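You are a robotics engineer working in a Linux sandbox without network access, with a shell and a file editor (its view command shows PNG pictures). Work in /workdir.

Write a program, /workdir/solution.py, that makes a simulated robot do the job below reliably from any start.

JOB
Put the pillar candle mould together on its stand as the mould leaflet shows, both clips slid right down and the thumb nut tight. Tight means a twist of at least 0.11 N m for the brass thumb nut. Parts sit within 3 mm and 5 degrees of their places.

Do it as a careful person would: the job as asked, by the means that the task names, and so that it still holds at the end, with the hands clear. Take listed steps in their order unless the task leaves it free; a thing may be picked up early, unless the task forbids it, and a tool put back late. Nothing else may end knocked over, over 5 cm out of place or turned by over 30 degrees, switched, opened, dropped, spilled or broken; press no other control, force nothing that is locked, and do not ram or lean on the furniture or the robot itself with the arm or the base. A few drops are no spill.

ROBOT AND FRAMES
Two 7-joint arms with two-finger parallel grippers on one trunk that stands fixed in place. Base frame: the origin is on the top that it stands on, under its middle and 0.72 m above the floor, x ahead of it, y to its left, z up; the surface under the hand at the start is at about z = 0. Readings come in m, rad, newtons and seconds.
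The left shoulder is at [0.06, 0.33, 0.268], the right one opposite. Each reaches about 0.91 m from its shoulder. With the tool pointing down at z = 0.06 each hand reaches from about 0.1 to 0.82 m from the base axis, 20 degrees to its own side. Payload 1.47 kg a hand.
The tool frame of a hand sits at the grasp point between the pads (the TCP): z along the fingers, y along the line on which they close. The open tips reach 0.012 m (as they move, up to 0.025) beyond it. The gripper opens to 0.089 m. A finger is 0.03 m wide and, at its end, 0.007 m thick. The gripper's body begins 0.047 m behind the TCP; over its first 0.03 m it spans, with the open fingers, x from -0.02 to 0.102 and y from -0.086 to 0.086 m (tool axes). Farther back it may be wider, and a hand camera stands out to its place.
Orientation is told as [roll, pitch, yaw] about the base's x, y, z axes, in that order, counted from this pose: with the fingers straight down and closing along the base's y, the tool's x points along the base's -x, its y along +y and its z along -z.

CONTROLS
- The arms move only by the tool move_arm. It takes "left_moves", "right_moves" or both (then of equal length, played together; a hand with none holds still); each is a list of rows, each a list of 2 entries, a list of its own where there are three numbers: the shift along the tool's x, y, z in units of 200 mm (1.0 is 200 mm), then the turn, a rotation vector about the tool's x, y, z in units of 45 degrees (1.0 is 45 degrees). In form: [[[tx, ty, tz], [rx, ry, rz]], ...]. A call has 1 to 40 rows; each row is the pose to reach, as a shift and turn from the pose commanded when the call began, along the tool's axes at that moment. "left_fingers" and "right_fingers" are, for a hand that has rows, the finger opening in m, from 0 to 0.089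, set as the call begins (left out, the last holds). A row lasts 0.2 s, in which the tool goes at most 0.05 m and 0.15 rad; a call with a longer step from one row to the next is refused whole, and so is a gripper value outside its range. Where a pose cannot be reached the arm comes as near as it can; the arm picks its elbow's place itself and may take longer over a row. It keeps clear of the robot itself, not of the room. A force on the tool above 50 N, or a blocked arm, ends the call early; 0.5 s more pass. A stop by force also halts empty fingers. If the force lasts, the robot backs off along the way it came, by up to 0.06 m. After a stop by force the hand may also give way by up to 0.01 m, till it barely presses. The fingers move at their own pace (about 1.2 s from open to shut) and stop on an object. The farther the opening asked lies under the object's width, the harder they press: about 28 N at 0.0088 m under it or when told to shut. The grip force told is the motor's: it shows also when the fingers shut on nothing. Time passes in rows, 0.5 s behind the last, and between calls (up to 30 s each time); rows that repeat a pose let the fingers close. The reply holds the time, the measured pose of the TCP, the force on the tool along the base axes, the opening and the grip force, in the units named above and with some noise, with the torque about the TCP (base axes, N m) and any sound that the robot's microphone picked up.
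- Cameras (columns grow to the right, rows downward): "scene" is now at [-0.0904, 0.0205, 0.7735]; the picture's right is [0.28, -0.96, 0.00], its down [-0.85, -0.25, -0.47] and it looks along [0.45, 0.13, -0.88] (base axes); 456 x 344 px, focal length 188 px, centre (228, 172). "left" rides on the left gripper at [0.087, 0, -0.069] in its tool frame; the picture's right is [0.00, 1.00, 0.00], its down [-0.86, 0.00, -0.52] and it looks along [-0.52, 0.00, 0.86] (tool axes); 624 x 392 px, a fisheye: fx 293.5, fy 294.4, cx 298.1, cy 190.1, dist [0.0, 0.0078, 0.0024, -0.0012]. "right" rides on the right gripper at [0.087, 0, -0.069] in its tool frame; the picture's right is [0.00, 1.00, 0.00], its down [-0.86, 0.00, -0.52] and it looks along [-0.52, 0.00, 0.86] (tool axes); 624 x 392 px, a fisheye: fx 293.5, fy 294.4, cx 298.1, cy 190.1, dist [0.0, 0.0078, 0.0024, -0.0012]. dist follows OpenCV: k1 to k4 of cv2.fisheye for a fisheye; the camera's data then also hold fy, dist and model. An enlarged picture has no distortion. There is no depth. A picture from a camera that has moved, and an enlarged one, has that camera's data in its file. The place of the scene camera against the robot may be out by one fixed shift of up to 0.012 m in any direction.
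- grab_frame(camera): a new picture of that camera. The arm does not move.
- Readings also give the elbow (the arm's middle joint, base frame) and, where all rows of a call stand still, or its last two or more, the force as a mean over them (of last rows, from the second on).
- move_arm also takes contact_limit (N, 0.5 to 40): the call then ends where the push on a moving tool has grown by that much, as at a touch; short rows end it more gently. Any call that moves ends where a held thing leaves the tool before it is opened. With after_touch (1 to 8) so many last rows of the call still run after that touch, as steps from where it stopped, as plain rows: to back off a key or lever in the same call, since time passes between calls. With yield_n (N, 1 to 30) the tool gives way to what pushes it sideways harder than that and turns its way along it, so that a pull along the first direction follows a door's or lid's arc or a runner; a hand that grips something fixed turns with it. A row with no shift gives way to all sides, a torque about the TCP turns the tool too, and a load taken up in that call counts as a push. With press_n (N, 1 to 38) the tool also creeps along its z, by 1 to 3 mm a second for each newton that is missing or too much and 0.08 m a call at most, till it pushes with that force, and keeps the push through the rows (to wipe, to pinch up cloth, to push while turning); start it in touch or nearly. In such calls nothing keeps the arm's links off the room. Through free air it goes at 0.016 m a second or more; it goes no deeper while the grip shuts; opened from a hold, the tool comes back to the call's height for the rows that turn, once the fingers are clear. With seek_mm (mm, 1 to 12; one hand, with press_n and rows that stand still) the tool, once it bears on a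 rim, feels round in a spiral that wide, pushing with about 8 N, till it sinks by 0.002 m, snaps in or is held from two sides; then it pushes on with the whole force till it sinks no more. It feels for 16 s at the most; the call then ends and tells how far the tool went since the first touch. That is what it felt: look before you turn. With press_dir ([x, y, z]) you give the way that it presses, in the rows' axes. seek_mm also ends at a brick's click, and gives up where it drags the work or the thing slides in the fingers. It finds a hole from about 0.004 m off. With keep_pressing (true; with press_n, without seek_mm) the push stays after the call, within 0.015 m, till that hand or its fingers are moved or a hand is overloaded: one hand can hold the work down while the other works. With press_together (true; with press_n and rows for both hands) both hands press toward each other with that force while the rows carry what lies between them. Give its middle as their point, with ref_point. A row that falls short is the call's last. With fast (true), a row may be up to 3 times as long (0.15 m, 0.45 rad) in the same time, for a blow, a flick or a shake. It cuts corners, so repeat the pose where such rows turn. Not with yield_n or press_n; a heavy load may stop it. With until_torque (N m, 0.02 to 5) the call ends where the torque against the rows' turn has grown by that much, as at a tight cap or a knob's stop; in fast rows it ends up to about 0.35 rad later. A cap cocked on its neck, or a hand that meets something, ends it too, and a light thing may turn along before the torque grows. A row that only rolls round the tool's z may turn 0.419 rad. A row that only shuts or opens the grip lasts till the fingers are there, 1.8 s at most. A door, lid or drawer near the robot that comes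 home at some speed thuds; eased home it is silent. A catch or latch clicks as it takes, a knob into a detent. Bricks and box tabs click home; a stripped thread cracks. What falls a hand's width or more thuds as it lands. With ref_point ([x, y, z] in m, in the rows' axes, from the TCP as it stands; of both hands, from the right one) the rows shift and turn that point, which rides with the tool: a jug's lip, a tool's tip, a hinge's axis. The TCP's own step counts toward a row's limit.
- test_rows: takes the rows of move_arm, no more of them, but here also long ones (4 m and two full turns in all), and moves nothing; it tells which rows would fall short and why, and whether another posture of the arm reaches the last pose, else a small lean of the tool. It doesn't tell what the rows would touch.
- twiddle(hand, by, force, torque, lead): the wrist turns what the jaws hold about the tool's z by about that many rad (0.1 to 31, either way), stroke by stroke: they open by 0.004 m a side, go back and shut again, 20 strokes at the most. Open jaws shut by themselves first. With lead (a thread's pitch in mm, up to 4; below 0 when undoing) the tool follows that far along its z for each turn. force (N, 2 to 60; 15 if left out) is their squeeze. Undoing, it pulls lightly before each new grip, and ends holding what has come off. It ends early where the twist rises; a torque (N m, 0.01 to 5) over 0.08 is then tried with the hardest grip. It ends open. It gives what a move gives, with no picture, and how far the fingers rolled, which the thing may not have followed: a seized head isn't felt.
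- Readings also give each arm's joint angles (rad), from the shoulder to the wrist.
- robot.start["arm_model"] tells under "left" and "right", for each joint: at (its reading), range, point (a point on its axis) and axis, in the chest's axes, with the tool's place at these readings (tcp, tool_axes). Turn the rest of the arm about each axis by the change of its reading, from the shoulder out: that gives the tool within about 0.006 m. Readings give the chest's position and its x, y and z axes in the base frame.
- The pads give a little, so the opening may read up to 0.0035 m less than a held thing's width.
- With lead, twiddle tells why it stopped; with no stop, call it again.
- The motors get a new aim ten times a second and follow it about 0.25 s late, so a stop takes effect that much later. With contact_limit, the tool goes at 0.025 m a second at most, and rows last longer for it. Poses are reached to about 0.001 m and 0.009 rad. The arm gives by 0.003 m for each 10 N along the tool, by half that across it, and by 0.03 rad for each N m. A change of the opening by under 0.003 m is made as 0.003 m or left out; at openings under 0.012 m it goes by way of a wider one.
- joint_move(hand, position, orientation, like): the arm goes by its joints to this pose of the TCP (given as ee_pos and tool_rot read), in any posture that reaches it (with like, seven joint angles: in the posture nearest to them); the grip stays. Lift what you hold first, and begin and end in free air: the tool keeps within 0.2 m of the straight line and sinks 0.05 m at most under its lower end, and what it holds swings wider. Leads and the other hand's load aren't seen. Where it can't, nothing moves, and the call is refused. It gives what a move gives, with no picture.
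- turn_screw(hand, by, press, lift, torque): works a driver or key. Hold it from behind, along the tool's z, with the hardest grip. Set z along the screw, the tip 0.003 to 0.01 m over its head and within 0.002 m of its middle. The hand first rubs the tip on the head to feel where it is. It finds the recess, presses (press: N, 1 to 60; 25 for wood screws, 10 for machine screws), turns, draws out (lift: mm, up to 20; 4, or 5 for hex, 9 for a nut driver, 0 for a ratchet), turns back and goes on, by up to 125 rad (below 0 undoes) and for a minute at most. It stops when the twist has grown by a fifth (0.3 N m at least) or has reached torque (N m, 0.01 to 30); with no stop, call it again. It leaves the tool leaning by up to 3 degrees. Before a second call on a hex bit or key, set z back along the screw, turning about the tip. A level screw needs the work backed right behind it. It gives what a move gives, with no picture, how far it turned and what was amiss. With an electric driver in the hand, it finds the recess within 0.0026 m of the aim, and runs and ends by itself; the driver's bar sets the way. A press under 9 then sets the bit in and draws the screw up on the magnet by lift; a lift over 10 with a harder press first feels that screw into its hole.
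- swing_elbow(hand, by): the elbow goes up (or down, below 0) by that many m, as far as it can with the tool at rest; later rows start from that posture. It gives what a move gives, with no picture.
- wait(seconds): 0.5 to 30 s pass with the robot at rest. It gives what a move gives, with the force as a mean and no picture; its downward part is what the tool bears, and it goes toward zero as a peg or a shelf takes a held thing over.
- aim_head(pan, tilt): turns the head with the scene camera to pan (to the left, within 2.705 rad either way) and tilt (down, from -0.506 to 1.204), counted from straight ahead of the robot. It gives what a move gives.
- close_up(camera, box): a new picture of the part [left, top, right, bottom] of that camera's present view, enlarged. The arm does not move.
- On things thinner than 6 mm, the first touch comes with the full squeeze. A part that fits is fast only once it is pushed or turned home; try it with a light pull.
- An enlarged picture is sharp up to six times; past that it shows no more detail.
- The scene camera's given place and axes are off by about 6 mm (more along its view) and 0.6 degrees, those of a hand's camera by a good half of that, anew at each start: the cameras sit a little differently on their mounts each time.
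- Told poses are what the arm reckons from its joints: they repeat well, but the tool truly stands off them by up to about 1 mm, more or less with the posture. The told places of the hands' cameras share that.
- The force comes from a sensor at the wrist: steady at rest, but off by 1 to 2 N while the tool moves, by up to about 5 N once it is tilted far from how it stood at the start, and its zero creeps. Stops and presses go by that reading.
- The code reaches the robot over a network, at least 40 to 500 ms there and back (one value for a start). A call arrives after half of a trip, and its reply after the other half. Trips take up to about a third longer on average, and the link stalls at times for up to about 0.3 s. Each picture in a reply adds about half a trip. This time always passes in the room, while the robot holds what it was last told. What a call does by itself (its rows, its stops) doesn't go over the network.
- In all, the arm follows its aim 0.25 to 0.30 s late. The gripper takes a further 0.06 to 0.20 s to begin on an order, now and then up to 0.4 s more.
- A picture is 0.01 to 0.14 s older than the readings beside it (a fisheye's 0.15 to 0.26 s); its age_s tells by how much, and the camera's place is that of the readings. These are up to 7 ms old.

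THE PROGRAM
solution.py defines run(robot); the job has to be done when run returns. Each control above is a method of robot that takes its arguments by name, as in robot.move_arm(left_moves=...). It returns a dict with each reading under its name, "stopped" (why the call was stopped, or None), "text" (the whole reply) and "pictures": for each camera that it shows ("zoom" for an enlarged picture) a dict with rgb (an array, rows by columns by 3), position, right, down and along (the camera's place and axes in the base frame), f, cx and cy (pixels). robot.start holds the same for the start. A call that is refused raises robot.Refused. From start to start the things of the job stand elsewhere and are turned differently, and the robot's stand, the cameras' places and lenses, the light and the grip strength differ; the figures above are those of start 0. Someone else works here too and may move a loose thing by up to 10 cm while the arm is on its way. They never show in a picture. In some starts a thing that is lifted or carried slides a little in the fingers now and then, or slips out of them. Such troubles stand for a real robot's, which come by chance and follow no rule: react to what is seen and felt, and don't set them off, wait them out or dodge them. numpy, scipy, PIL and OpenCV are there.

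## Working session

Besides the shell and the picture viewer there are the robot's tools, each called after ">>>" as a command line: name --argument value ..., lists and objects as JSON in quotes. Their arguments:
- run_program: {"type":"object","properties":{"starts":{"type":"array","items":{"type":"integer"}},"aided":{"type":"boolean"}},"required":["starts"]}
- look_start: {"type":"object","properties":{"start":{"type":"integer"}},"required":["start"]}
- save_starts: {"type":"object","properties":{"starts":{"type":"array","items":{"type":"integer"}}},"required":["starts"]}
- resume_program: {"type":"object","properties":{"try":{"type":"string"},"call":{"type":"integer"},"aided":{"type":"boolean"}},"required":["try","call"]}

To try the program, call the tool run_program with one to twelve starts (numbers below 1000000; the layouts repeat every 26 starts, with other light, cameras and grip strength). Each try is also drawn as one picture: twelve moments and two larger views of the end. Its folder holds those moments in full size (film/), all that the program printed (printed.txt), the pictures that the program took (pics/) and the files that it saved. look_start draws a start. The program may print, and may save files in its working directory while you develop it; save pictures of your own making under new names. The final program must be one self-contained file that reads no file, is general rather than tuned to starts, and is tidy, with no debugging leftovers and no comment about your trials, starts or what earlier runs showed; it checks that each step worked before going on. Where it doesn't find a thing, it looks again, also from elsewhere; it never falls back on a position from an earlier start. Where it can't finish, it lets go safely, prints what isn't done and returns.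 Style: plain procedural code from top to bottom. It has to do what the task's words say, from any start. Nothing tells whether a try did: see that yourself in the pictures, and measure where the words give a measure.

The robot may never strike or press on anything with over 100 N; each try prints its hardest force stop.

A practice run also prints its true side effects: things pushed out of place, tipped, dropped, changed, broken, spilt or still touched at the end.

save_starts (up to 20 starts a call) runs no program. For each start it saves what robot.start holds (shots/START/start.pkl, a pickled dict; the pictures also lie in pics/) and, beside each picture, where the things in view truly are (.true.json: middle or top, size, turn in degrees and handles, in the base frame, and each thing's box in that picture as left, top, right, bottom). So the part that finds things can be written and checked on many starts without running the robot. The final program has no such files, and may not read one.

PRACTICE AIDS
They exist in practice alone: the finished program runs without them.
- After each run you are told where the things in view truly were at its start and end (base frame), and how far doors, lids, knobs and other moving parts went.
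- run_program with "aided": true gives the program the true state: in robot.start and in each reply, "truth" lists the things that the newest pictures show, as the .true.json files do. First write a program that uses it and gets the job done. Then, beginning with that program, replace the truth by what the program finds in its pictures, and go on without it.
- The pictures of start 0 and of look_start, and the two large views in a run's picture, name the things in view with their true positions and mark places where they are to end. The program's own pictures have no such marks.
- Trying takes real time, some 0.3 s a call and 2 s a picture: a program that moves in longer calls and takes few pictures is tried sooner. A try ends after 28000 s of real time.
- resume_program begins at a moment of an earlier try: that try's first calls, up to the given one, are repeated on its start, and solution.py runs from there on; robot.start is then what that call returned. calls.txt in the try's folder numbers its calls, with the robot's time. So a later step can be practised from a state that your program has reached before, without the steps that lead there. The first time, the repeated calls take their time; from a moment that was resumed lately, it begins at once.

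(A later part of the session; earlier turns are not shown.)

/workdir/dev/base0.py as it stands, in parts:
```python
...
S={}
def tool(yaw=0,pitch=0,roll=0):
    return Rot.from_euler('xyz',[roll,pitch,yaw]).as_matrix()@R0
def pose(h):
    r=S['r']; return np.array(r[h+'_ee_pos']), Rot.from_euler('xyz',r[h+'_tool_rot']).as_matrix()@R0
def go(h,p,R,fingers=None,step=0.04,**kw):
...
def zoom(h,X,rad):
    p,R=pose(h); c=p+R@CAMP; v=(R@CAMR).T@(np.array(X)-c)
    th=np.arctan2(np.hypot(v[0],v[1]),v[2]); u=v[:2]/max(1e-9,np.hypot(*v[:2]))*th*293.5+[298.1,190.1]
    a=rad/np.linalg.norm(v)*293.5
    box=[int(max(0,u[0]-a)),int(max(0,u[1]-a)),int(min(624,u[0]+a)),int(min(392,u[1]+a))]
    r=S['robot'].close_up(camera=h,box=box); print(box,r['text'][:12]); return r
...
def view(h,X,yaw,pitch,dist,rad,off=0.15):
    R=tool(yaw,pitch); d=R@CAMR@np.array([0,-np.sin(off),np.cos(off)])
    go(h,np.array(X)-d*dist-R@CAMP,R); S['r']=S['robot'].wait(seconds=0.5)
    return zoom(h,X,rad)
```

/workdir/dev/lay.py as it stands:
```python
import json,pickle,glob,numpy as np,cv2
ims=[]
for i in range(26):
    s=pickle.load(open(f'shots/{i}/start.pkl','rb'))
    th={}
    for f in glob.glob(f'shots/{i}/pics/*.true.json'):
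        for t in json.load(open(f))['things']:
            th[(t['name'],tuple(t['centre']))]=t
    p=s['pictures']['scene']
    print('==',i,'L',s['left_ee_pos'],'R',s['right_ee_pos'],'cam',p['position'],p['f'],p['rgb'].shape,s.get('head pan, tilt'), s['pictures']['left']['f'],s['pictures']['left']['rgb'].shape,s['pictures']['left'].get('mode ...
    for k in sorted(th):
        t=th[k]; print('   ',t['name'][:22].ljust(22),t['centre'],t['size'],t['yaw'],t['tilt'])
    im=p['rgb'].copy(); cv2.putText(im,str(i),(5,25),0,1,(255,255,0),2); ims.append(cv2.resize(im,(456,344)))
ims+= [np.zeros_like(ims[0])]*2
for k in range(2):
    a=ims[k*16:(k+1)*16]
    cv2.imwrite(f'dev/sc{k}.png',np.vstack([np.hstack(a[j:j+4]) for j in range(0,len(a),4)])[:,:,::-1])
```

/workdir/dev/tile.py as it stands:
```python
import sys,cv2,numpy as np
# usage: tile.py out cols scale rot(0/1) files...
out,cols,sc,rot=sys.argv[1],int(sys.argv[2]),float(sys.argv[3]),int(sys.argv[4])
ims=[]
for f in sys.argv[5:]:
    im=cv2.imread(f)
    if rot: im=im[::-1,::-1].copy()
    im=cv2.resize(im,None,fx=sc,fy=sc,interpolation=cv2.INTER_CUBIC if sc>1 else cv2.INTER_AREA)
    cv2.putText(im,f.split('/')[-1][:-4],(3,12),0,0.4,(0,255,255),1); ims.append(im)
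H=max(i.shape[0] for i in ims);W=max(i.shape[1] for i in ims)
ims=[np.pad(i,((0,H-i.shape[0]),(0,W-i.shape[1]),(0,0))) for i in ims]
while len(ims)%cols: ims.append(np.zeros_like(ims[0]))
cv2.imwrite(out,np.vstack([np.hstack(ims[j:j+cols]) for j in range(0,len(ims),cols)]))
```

View /workdir/dev/a.png

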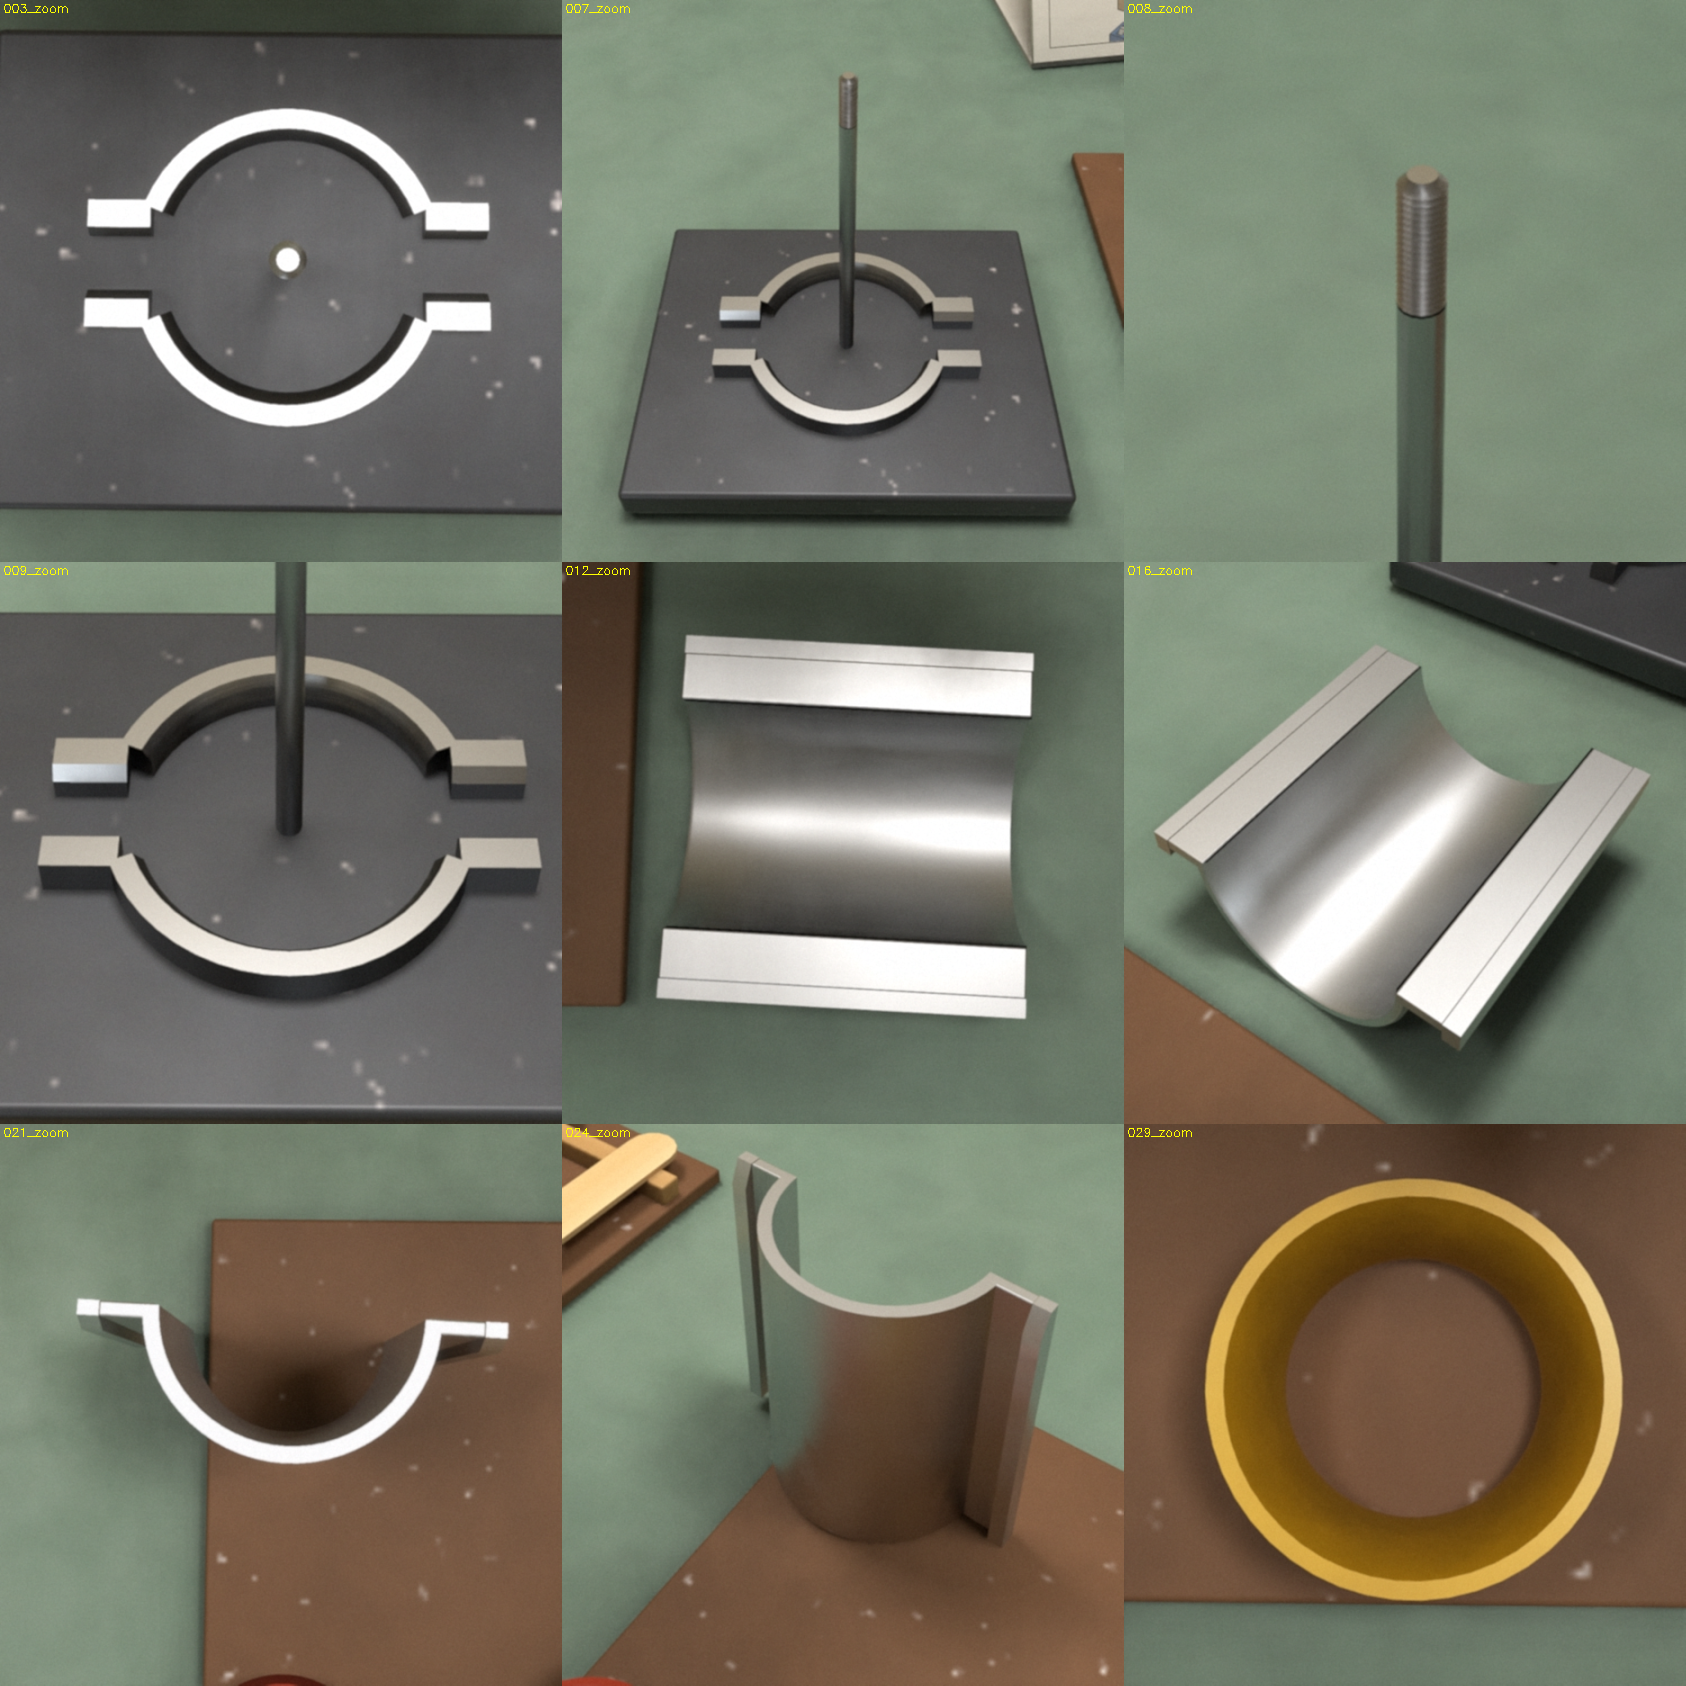

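View /workdir/dev/b.png

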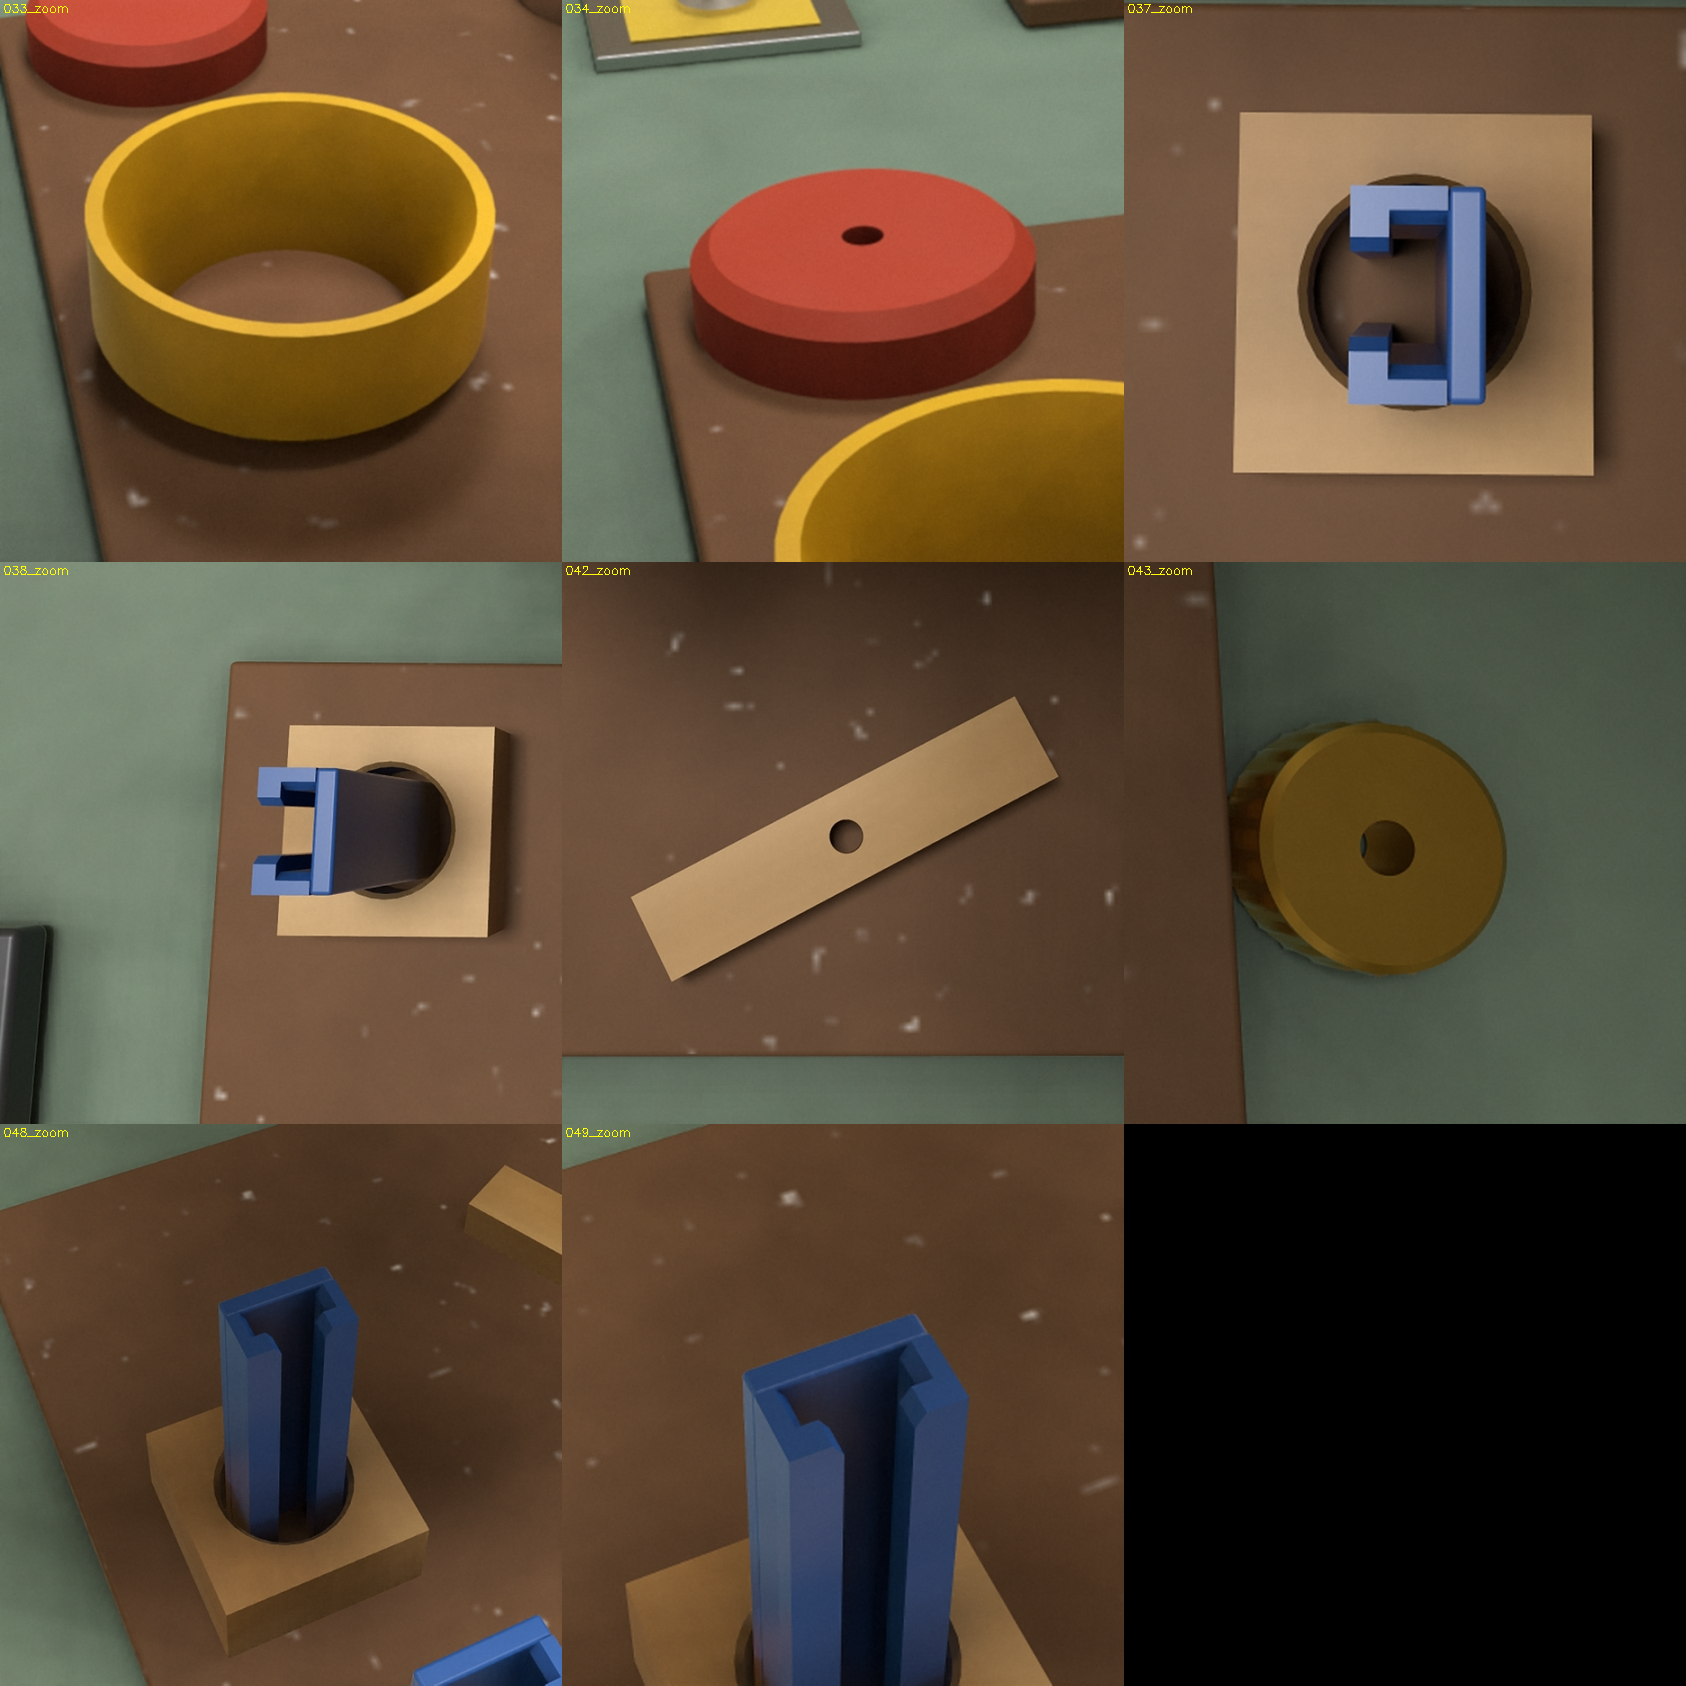

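```bash
cd /workdir
cat dev/base0.py > solution.py; cat >> solution.py <<'E'
def run(robot):
    S['robot']=robot; S['r']=robot.start
    view('right',[0.335,-0.369,0.008],1.57,-0.3,0.2,0.045)
    go('right',[0.3,-0.3,0.25],tool(0))
    r=robot.test_rows(right_moves=[[[0,0,0],[0,0,2]],[[0,0,0],[0,0,4]]]); print({k:v for k,v in r.items()})
    r=robot.test_rows(right_moves=[[[0,0,0],[0,0,-2]],[[0,0,0],[0,0,-4]]]); print(r['text'])
    r=robot.test_rows(right_moves=[[[0.5,0,0],[0,0,0]],[[0.9,0,0],[0,0,0]],[[0.9,0,1],[0,0,0]]]); print(r['text'])
    r=robot.test_rows(right_moves=[[[0.,0,0.1],[0,0,0]],[[-3,0,0],[0,0,0]]]); print(r['text'])
    S['r']=robot.joint_move(hand='right',position=[0.3,-0.3,0.25],orientation=[0,0,-1.57]); print(S['r']['text'])
    view('right',[0.335,-0.369,0.008],-1.57,-0.3,0.2,0.045)
    go('right',[0.3,-0.3,0.25],tool(-1.57))
    S['r']=robot.joint_move(hand='right',position=[0.3,-0.3,0.25],orientation=[0,0,1.57])
    go('left',[0.3,0.15,0.2],tool(0))
    view('right',[0.3,0.15,0.25],1.5708,-1.177,0.4,0.18)
    zoom('right',[0.3,0.15,0.22],0.06)
    S['r']=robot.joint_move(hand='left',position=[0.3,0.15,0.2],orientation=[0,0,-1.5708]); robot.wait(seconds=0.5)
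    zoom('right',[0.3,0.15,0.3],0.16)
    zoom('right',[0.3,0.15,0.24],0.09)
    for f in (0.05,0.02,0.0):
        r=robot.move_arm(left_moves=[[[0,0,0],[0,0,0]]]*6,left_fingers=f); print(r['left_opening'],r['left_grip_force'])
        zoom('right',[0.3,0.15,0.23],0.07)
E
```

```text
(no output)
```

>>> run_program --starts '[15]'

```text
start 15: the program ran to its end; ended at 39 s after 29 calls; force stops 0; side effects: none; picture: runs/006_start15/film.png
truly, at the start (base frame, m): red rubber seal middle [0.298, 0.165, 0.01], turned -150.0 degrees; mould half middle [0.148, 0.425, 0.014], turned -127.0 degrees; blue mould clip middle [0.309, -0.255, 0.041], turned -86.0 degrees; mould half middle [0.227, 0.242, 0.046], turned 174.0 degrees; blue mould clip middle [0.304, -0.19, 0.041], turned -86.0 degrees; yellow pouring collar middle [0.329, 0.242, 0.019], turned -90.0 degrees; centring bar middle [0.335, -0.369, 0.008], turned 5.0 degrees; brass thumb nut middle [0.218, -0.362, 0.012], turned -75.0 degrees; mould leaflet middle [0.537, -0.274, 0.133], turned -86.0 degrees; mould stand middle [0.235, -0.04, 0.066], turned -90.0 degrees; mould clip board middle [0.259, -0.258, 0.012], turned -86.0 degrees; mould shell board middle [0.26, 0.285, 0.003], turned -90.0 degrees
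truly, at the end (base frame, m): red rubber seal middle [0.298, 0.165, 0.01], turned -150.0 degrees; mould half middle [0.148, 0.425, 0.014], turned -127.0 degrees; blue mould clip middle [0.309, -0.255, 0.041], turned -86.0 degrees; mould half middle [0.227, 0.242, 0.046], turned 174.0 degrees; blue mould clip middle [0.304, -0.19, 0.041], turned -86.0 degrees; yellow pouring collar middle [0.329, 0.242, 0.019], turned -90.0 degrees; centring bar middle [0.335, -0.369, 0.008], turned 5.0 degrees; brass thumb nut middle [0.218, -0.362, 0.012], turned -75.0 degrees; mould shell board middle [0.26, 0.285, 0.003], turned -90.0 degrees; mould stand middle [0.235, -0.04, 0.066], turned -90.0 degrees; mould clip board middle [0.259, -0.258, 0.012], turned -86.0 degrees; mould leaflet middle [0.537, -0.274, 0.133], turned -86.0 degrees; drilled craft stick middle [0.32, 0.498, 0.015], turned -90.0 degrees; sticky-footed wick middle [0.2, 0.501, 0.037], turned 0.0 degrees; drilled craft stick middle [0.32, 0.546, 0.015], turned -90.0 degrees; sticky-footed wick middle [0.2, 0.547, 0.037], turned 0.0 degrees
42, -0.389, 0.031, 2.751, 0.358, 0.937, 0.92] []
[231, 80, 363, 212] 4.43 times; 
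right [ 0.3  -0.3   0.25] -> [0.3007, -0.2989, 0.2503] [-0.005, -0.003, -0.002] None [-0.67, -1.04, 0.562, 2.623, 0.475, 1.489, 2.742] []
{'stopped': None, 'text': "right hand would fall short: row 1, 2 (row 1: the arm would meet the robot's body; short by 0.0 m and 1.012 rad; another posture of the arm reaches the last pose)", 'right hand would fall short': "row 1, 2 (row 1: the arm would meet the robot's body; short by 0.0 m and 1.012 rad; another posture of the arm reaches the last pose)", 'pictures': {}}
every row is in reach
right hand would fall short: row 2, 3 (row 2: the arm would meet the robot's body; short by 0.08 m and 0.0 rad; no clear posture reaches the last pose from here)
right hand would fall short: row 2 (row 2: joint 7 at its end (1 is at the shoulder); short by 0.157 m and 0.0 rad; no clear posture reaches the last pose from here)
time_s: 12.2
left_ee_pos: [0.4619, -0.0271, 0.2435]
left_tool_rot: [0.0, 0.001, 0.0]
left_contact_force: [0.0, -0.1, 0.1]
left_moment: [0.01, -0.02, -0.01]
left_opening: 0.0889
left_grip_force: 0.0
left_joint angles: [0.515, 0.223, 0.236, 1.724, -0.054, 1.201, -2.377]
left_elbow: [0.1542, 0.2631, 0.5419]
right_ee_pos: [0.2999, -0.2997, 0.2495]
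right_tool_rot: [-0.002, 0.0, -1.571]
right_contact_force: [0.0, -0.2, 0.2]
right_moment: [0.04, 0.01, 0.0]
right_opening: 0.0889
right_grip_force: 0.1
right_joint angles: [0.901, -1.025, -0.546, 2.625, -0.461, 1.482, -0.93]
right_elbow: [-0.0599, -0.5249, 0.4579]
chest position: [-0.0001, 0.0001, 0.268]
chest axes: [[1.0, 0.0, 0.0], [0.0, 1.0, 0.0], [0.0, 0.0, 1.0]]
right [ 0.335  -0.3446  0.1215] -> [0.3353, -0.3456, 0.1223] [0.0, -0.3, -1.569] None [0.888, -0.641, -0.744, 2.791, -0.808, 1.11, -0.833] []
[230, 78, 363, 210] 4.39 times; 
right [ 0.3  -0.3   0.25] -> [0.3002, -0.2995, 0.2504] [-0.005, 0.0, -1.571] None [0.908, -1.023, -0.55, 2.62, -0.461, 1.485, -0.929] []
left [0.3  0.15 0.2 ] -> [0.2997, 0.15, 0.2] [-0.002, 0.0, 0.0] None [0.485, -0.578, 0.145, 2.641, 0.091, 1.073, -2.578] []
right [ 0.3    -0.1529  0.3038] -> [0.2997, -0.1522, 0.3038] [0.004, -1.171, 1.569] None [-0.36, -0.764, 0.119, 2.784, 1.166, 1.66, 1.033] []
[165, 14, 429, 279] 1.91 times; 
[253, 80, 341, 168] 6.63 times; 
[180, 66, 414, 299] 2.36 times; 
[231, 73, 363, 205] 4.39 times; 
0.0499 0.0
[245, 80, 348, 183] 5.71 times; 
0.02 0.0
[245, 80, 348, 183] 5.71 times; 
0.0 22.5
[245, 80, 348, 183] 5.71 times;
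```

```bash
cd /workdir; cat > dev/rect.py <<'E'
import json,cv2,numpy as np
def load(f):
    c=json.load(open(f[:-4]+'.json')); c={k:(np.array(v) if isinstance(v,list) else v) for k,v in c.items()}; c['rgb']=cv2.imread(f)[:,:,::-1].copy(); return c
def rect(c,o,ex,ey,xr,yr,ppm,grid=10):
    xs=np.arange(xr[0],xr[1],1/ppm); ys=np.arange(yr[0],yr[1],1/ppm)
    P=np.array(o)+xs[None,:,None]*np.array(ex)/1e3+ys[:,None,None]*np.array(ey)/1e3-c['position']
    z=P@c['along']; u=P@c['right']/z*c['f']+c['cx']; v=P@c['down']/z*c['f']+c['cy']
    im=cv2.remap(c['rgb'][:,:,::-1].copy(),u.astype('f4'),v.astype('f4'),cv2.INTER_LINEAR)
    im=(255*(im/255.)**0.7).astype('u1'); ov=im.copy()
    for x in range(int(np.ceil(xr[0]/grid))*grid,xr[1],grid):
        k=int((x-xr[0])*ppm); ov[:,k]=(0,255,255); cv2.putText(im,str(x),(k,10),0,0.35,(0,0,255),1); cv2.putText(ov,str(x),(k,10),0,0.35,(0,0,255),1)
    for y in range(int(np.ceil(yr[0]/grid))*grid,yr[1],grid):
        k=int((y-yr[0])*ppm); ov[k]=(0,255,255); cv2.putText(im,str(y),(0,k),0,0.35,(0,0,255),1); cv2.putText(ov,str(y),(0,k),0,0.35,(0,0,255),1)
    return cv2.addWeighted(im,.6,ov,.4,0)
E
python3 - <<'E'
import sys; sys.path.insert(0,'dev')
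from rect import *; import glob
F=sorted(glob.glob('runs/006_start15/pics/*zoom.png')); print(F)
C=[load(f) for f in F]; o=[.3,.15,.2]
a=np.hstack([rect(C[2],o,[-1,0,0],[0,0,-1],(-70,140),(-230,30),3,20),rect(C[4],o,[-1,0,0],[0,0,-1],(-105,105),(-230,30),3,20),cv2.resize(np.vstack([C[0]['rgb'],C[1]['rgb']])[::-1,::-1,::-1],(390,780))])
cv2.imwrite('dev/a.png',a)
b=[rect(C[i],o,[-1,0,0],[0,0,-1],(-30,90),(-95,30),3.7) for i in (5,6,7,8)]
cv2.imwrite('dev/b.png',np.hstack(b))
E
```

```text
['runs/006_start15/pics/003_zoom.png', 'runs/006_start15/pics/014_zoom.png', 'runs/006_start15/pics/022_zoom.png', 'runs/006_start15/pics/023_zoom.png', 'runs/006_start15/pics/027_zoom.png', 'runs/006_start15/pics/028_zoom.png', 'runs/006_start15/pics/030_zoom.png', 'runs/006_start15/pics/033_zoom.png', 'runs/006_start15/pics/035_zoom.png']
```

View /workdir/dev/a.png

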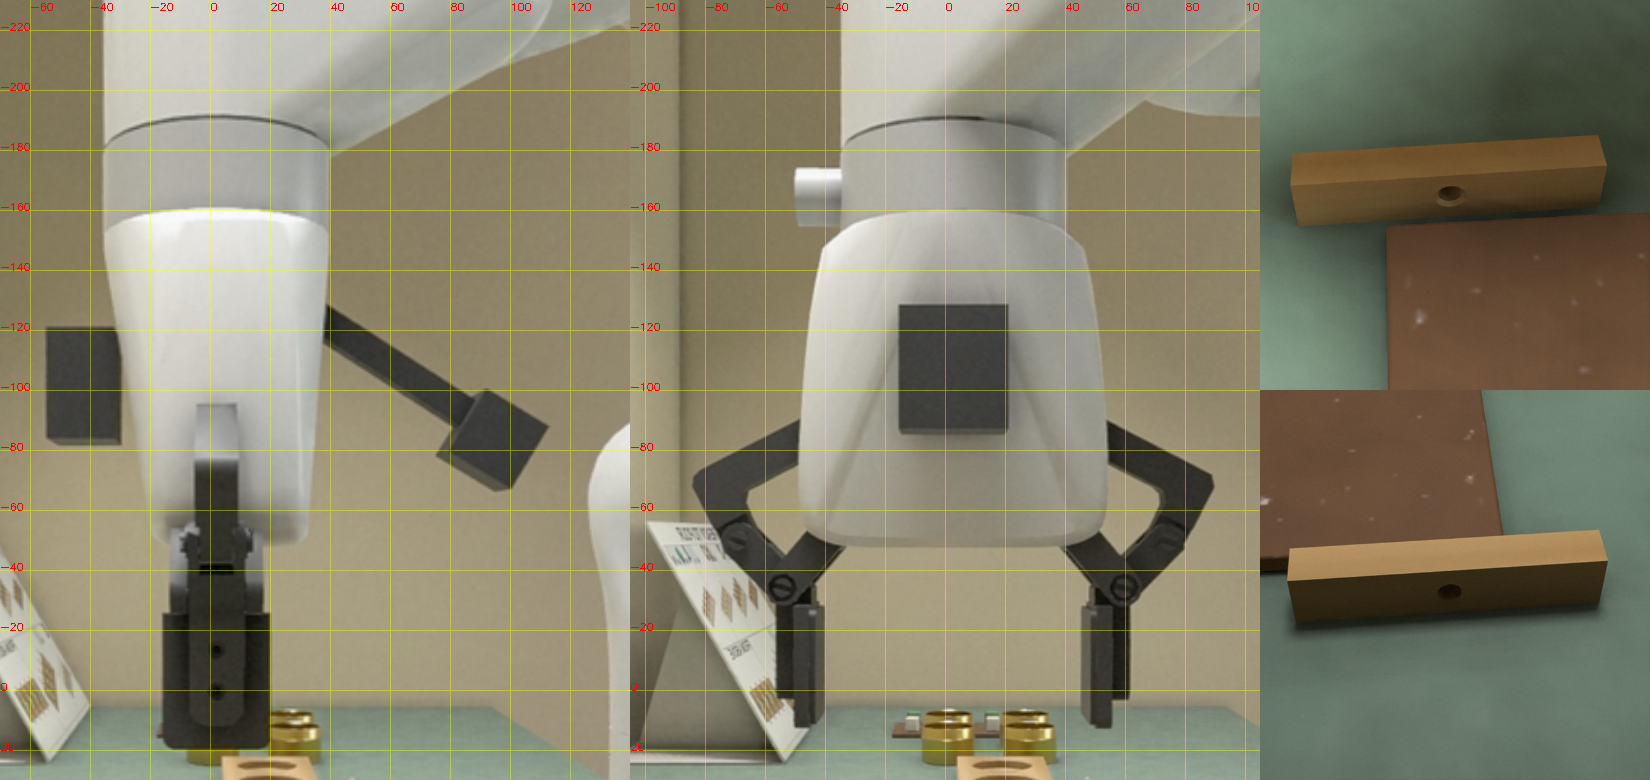

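View /workdir/dev/b.png

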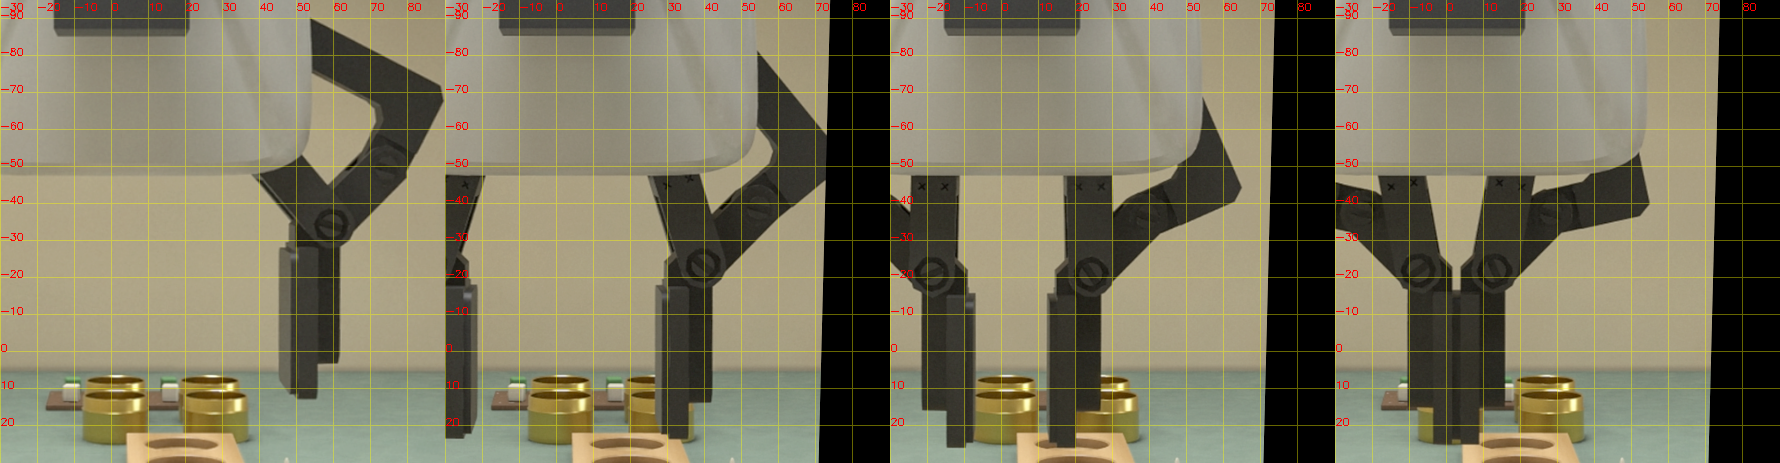

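```bash
cd /workdir
python3 - <<'E'
import sys; sys.path.insert(0,'dev')
from rect import *; import glob
L=lambda n: load(f'runs/005_start20/pics/{n:03d}_zoom.png')
a=[rect(L(3),[.235,-.04,.02],[0,1,0],[1,0,0],(-50,50),(-40,20),8,5),rect(L(21),[.3,.37,.086],[0.052,0.9986,0],[0.9986,-0.052,0],(-50,50),(-30,30),8,5)]
b=[rect(L(37),[.31,-.25,.076],[0,1,0],[1,0,0],(-10,10),(-12,12),20,2),rect(L(43),[.206,-.369,.012],[0,1,0],[1,0,0],(-20,20),(-24,24),10,2),rect(L(29),[.209,.277,.031],[0,1,0],[1,0,0],(-40,40),(-36,12),10,5)]
cv2.imwrite('dev/a.png',np.vstack([np.hstack(a),np.hstack(b)]))
E
```

```text
(no output)
```

View /workdir/dev/a.png

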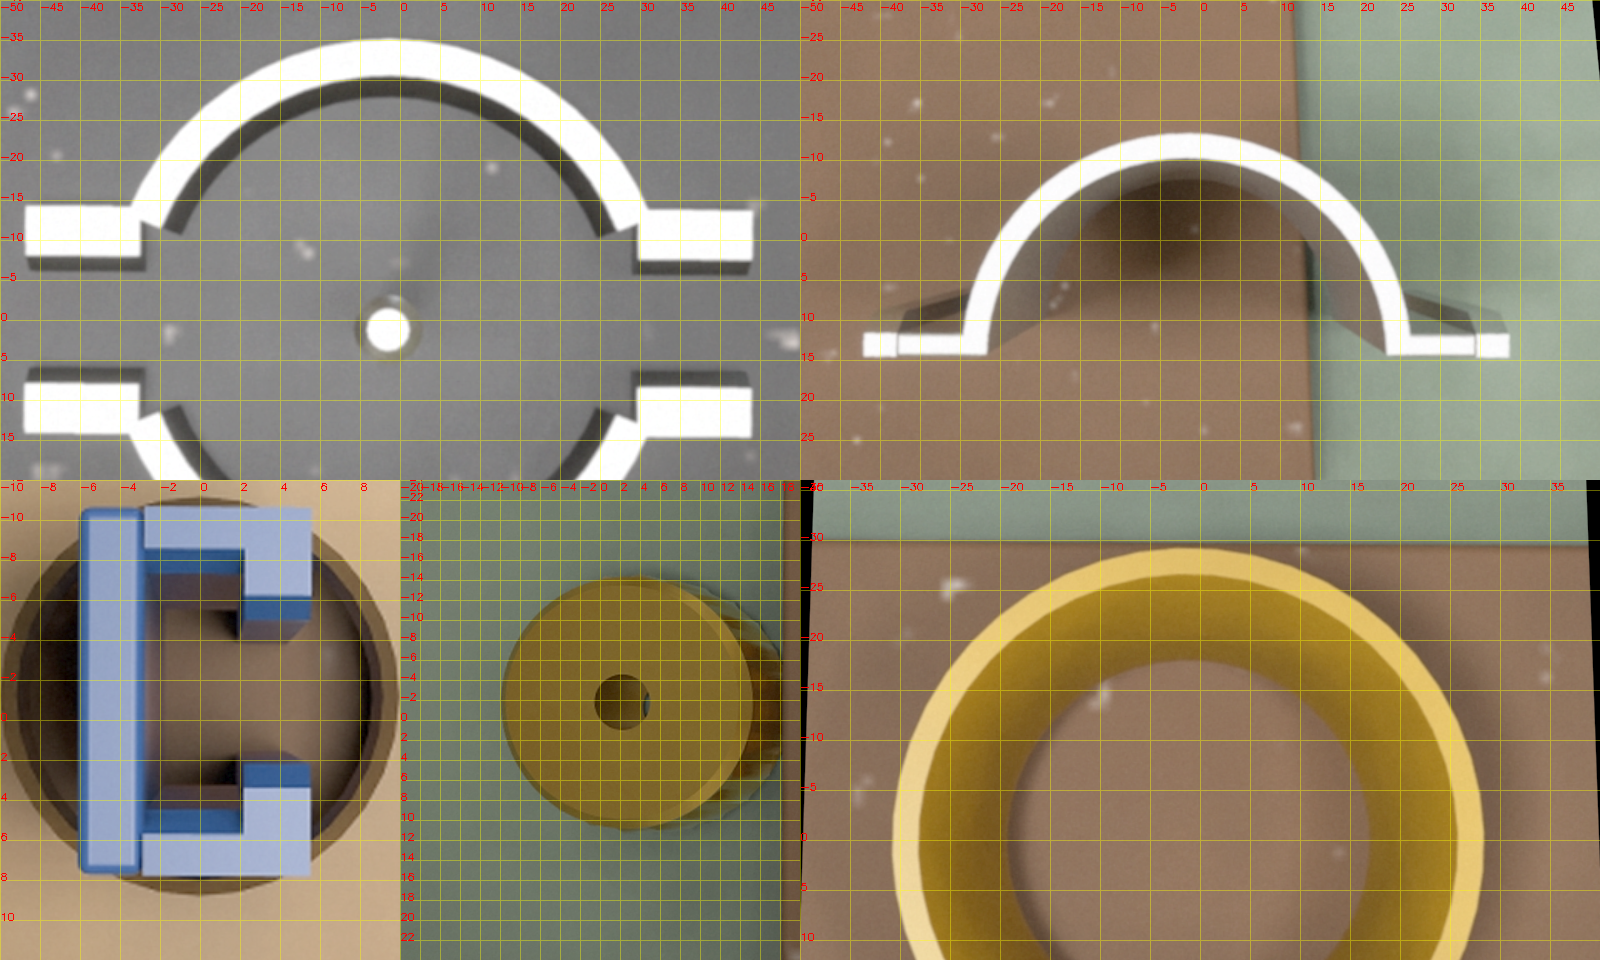

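```bash
cd /workdir && cat dev/base0.py > solution.py; cat >> solution.py <<'E'
import time,re
def rows_to(h,poses):
    p0,Ra=pose(h); return [[list(Ra.T@(np.array(p)-p0)/0.2),list(Rot.from_matrix(Ra.T@R).as_rotvec()/(np.pi/4))] for p,R in poses]
def run(robot):
    S['robot']=robot; S['r']=robot.start
    for like0 in ([0,-0.3,0,2.3,0,1.1],[1.0,-0.9,-0.7,2.6,-0.5,1.4]):
      for yaw,j7 in ((3.14,0),(-1.57,-1.57),(1.57,1.57)):
        for az in (-0.7,0,0.7):
            S['r']=robot.joint_move(hand='right',position=[0.06+0.27*np.cos(az),-0.33+0.27*np.sin(az),0.3],orientation=[0,0,yaw+az],like=[like0[0]+az]+like0[1:]+[j7])
            print('J',yaw,az,S['r']['right_joint angles'],S['r']['time_s'])
            for z in (0.035,0.1):
                rs=[0.27,0.24]+list(np.arange(0.22,0.085,-0.01))
                t=time.time()
                r=robot.test_rows(right_moves=rows_to('right',[([0.06+q*np.cos(az),-0.33+q*np.sin(az),z],tool(yaw+az)) for q in rs]))
                m=re.search(r'row (\d+)',r['text'])
                print('  ',z,round(rs[int(m.group(1))-1],2) if m else '',r['text'][r['text'].find('('):][8:],round(time.time()-t,1))
    S['r']=robot.joint_move(hand='right',position=[0.25,-0.1,0.3],orientation=[0,0,-1.57],like=[0.8,-0.3,0,2.3,0,1.1,-1])
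    for k in range(5):
        go('right',[0.25,-0.1,0.2],tool(-1.57))
        if k<2: S['r']=robot.wait(seconds=1); print(S['r']['right_ee_pos'],S['r']['right_tool_rot'])
    for k in range(1,7):
        go('right',[0.25,-0.1,0.2-0.005*k],tool(-1.57))
    for k in range(6):
        r=robot.move_arm(right_moves=[[[0,0,0.05],[0,0,0]]]); print(r['right_ee_pos'],r['right_tool_rot'])
    for k in range(3):
        r=robot.move_arm(right_moves=[[[0,0,-0.05],[0,0,0]]]); print(r['right_ee_pos'],r['right_tool_rot'])
    print(' '*3000)
E
```

```text
(no output)
```

>>> run_program --starts '[4]' --aided true

```text
start 4: the program ran to its end; ended at 79 s after 77 calls; force stops 0; side effects: none; picture: runs/007_start4/film.png
truly, at the start (base frame, m): red rubber seal middle [0.376, 0.163, 0.012], turned -36.0 degrees; mould half middle [0.278, 0.266, 0.046], turned 34.0 degrees; blue mould clip middle [0.35, -0.299, 0.041], turned -95.0 degrees; mould half middle [0.384, 0.273, 0.046], turned 47.0 degrees; blue mould clip middle [0.356, -0.235, 0.041], turned -95.0 degrees; yellow pouring collar middle [0.237, 0.167, 0.017], turned -129.0 degrees; centring bar middle [0.364, -0.384, 0.011], turned 75.0 degrees; brass thumb nut middle [0.218, -0.334, 0.012], turned -171.0 degrees; mould leaflet middle [0.62, -0.364, 0.133], turned -93.0 degrees; mould stand middle [0.285, -0.09, 0.066], turned -90.0 degrees; mould clip board middle [0.3, -0.295, 0.012], turned -95.0 degrees; mould shell board middle [0.323, 0.254, 0.003], turned -85.0 degrees
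truly, at the end (base frame, m): red rubber seal middle [0.376, 0.163, 0.012], turned -36.0 degrees; mould half middle [0.278, 0.266, 0.046], turned 34.0 degrees; blue mould clip middle [0.35, -0.299, 0.041], turned -95.0 degrees; mould half middle [0.384, 0.273, 0.046], turned 47.0 degrees; blue mould clip middle [0.356, -0.235, 0.041], turned -95.0 degrees; yellow pouring collar middle [0.237, 0.167, 0.017], turned -129.0 degrees; centring bar middle [0.364, -0.384, 0.011], turned 75.0 degrees; brass thumb nut middle [0.218, -0.334, 0.012], turned -171.0 degrees; mould stand middle [0.285, -0.09, 0.066], turned -90.0 degrees; mould clip board middle [0.3, -0.295, 0.012], turned -95.0 degrees; mould shell board middle [0.323, 0.254, 0.003], turned -85.0 degrees
```

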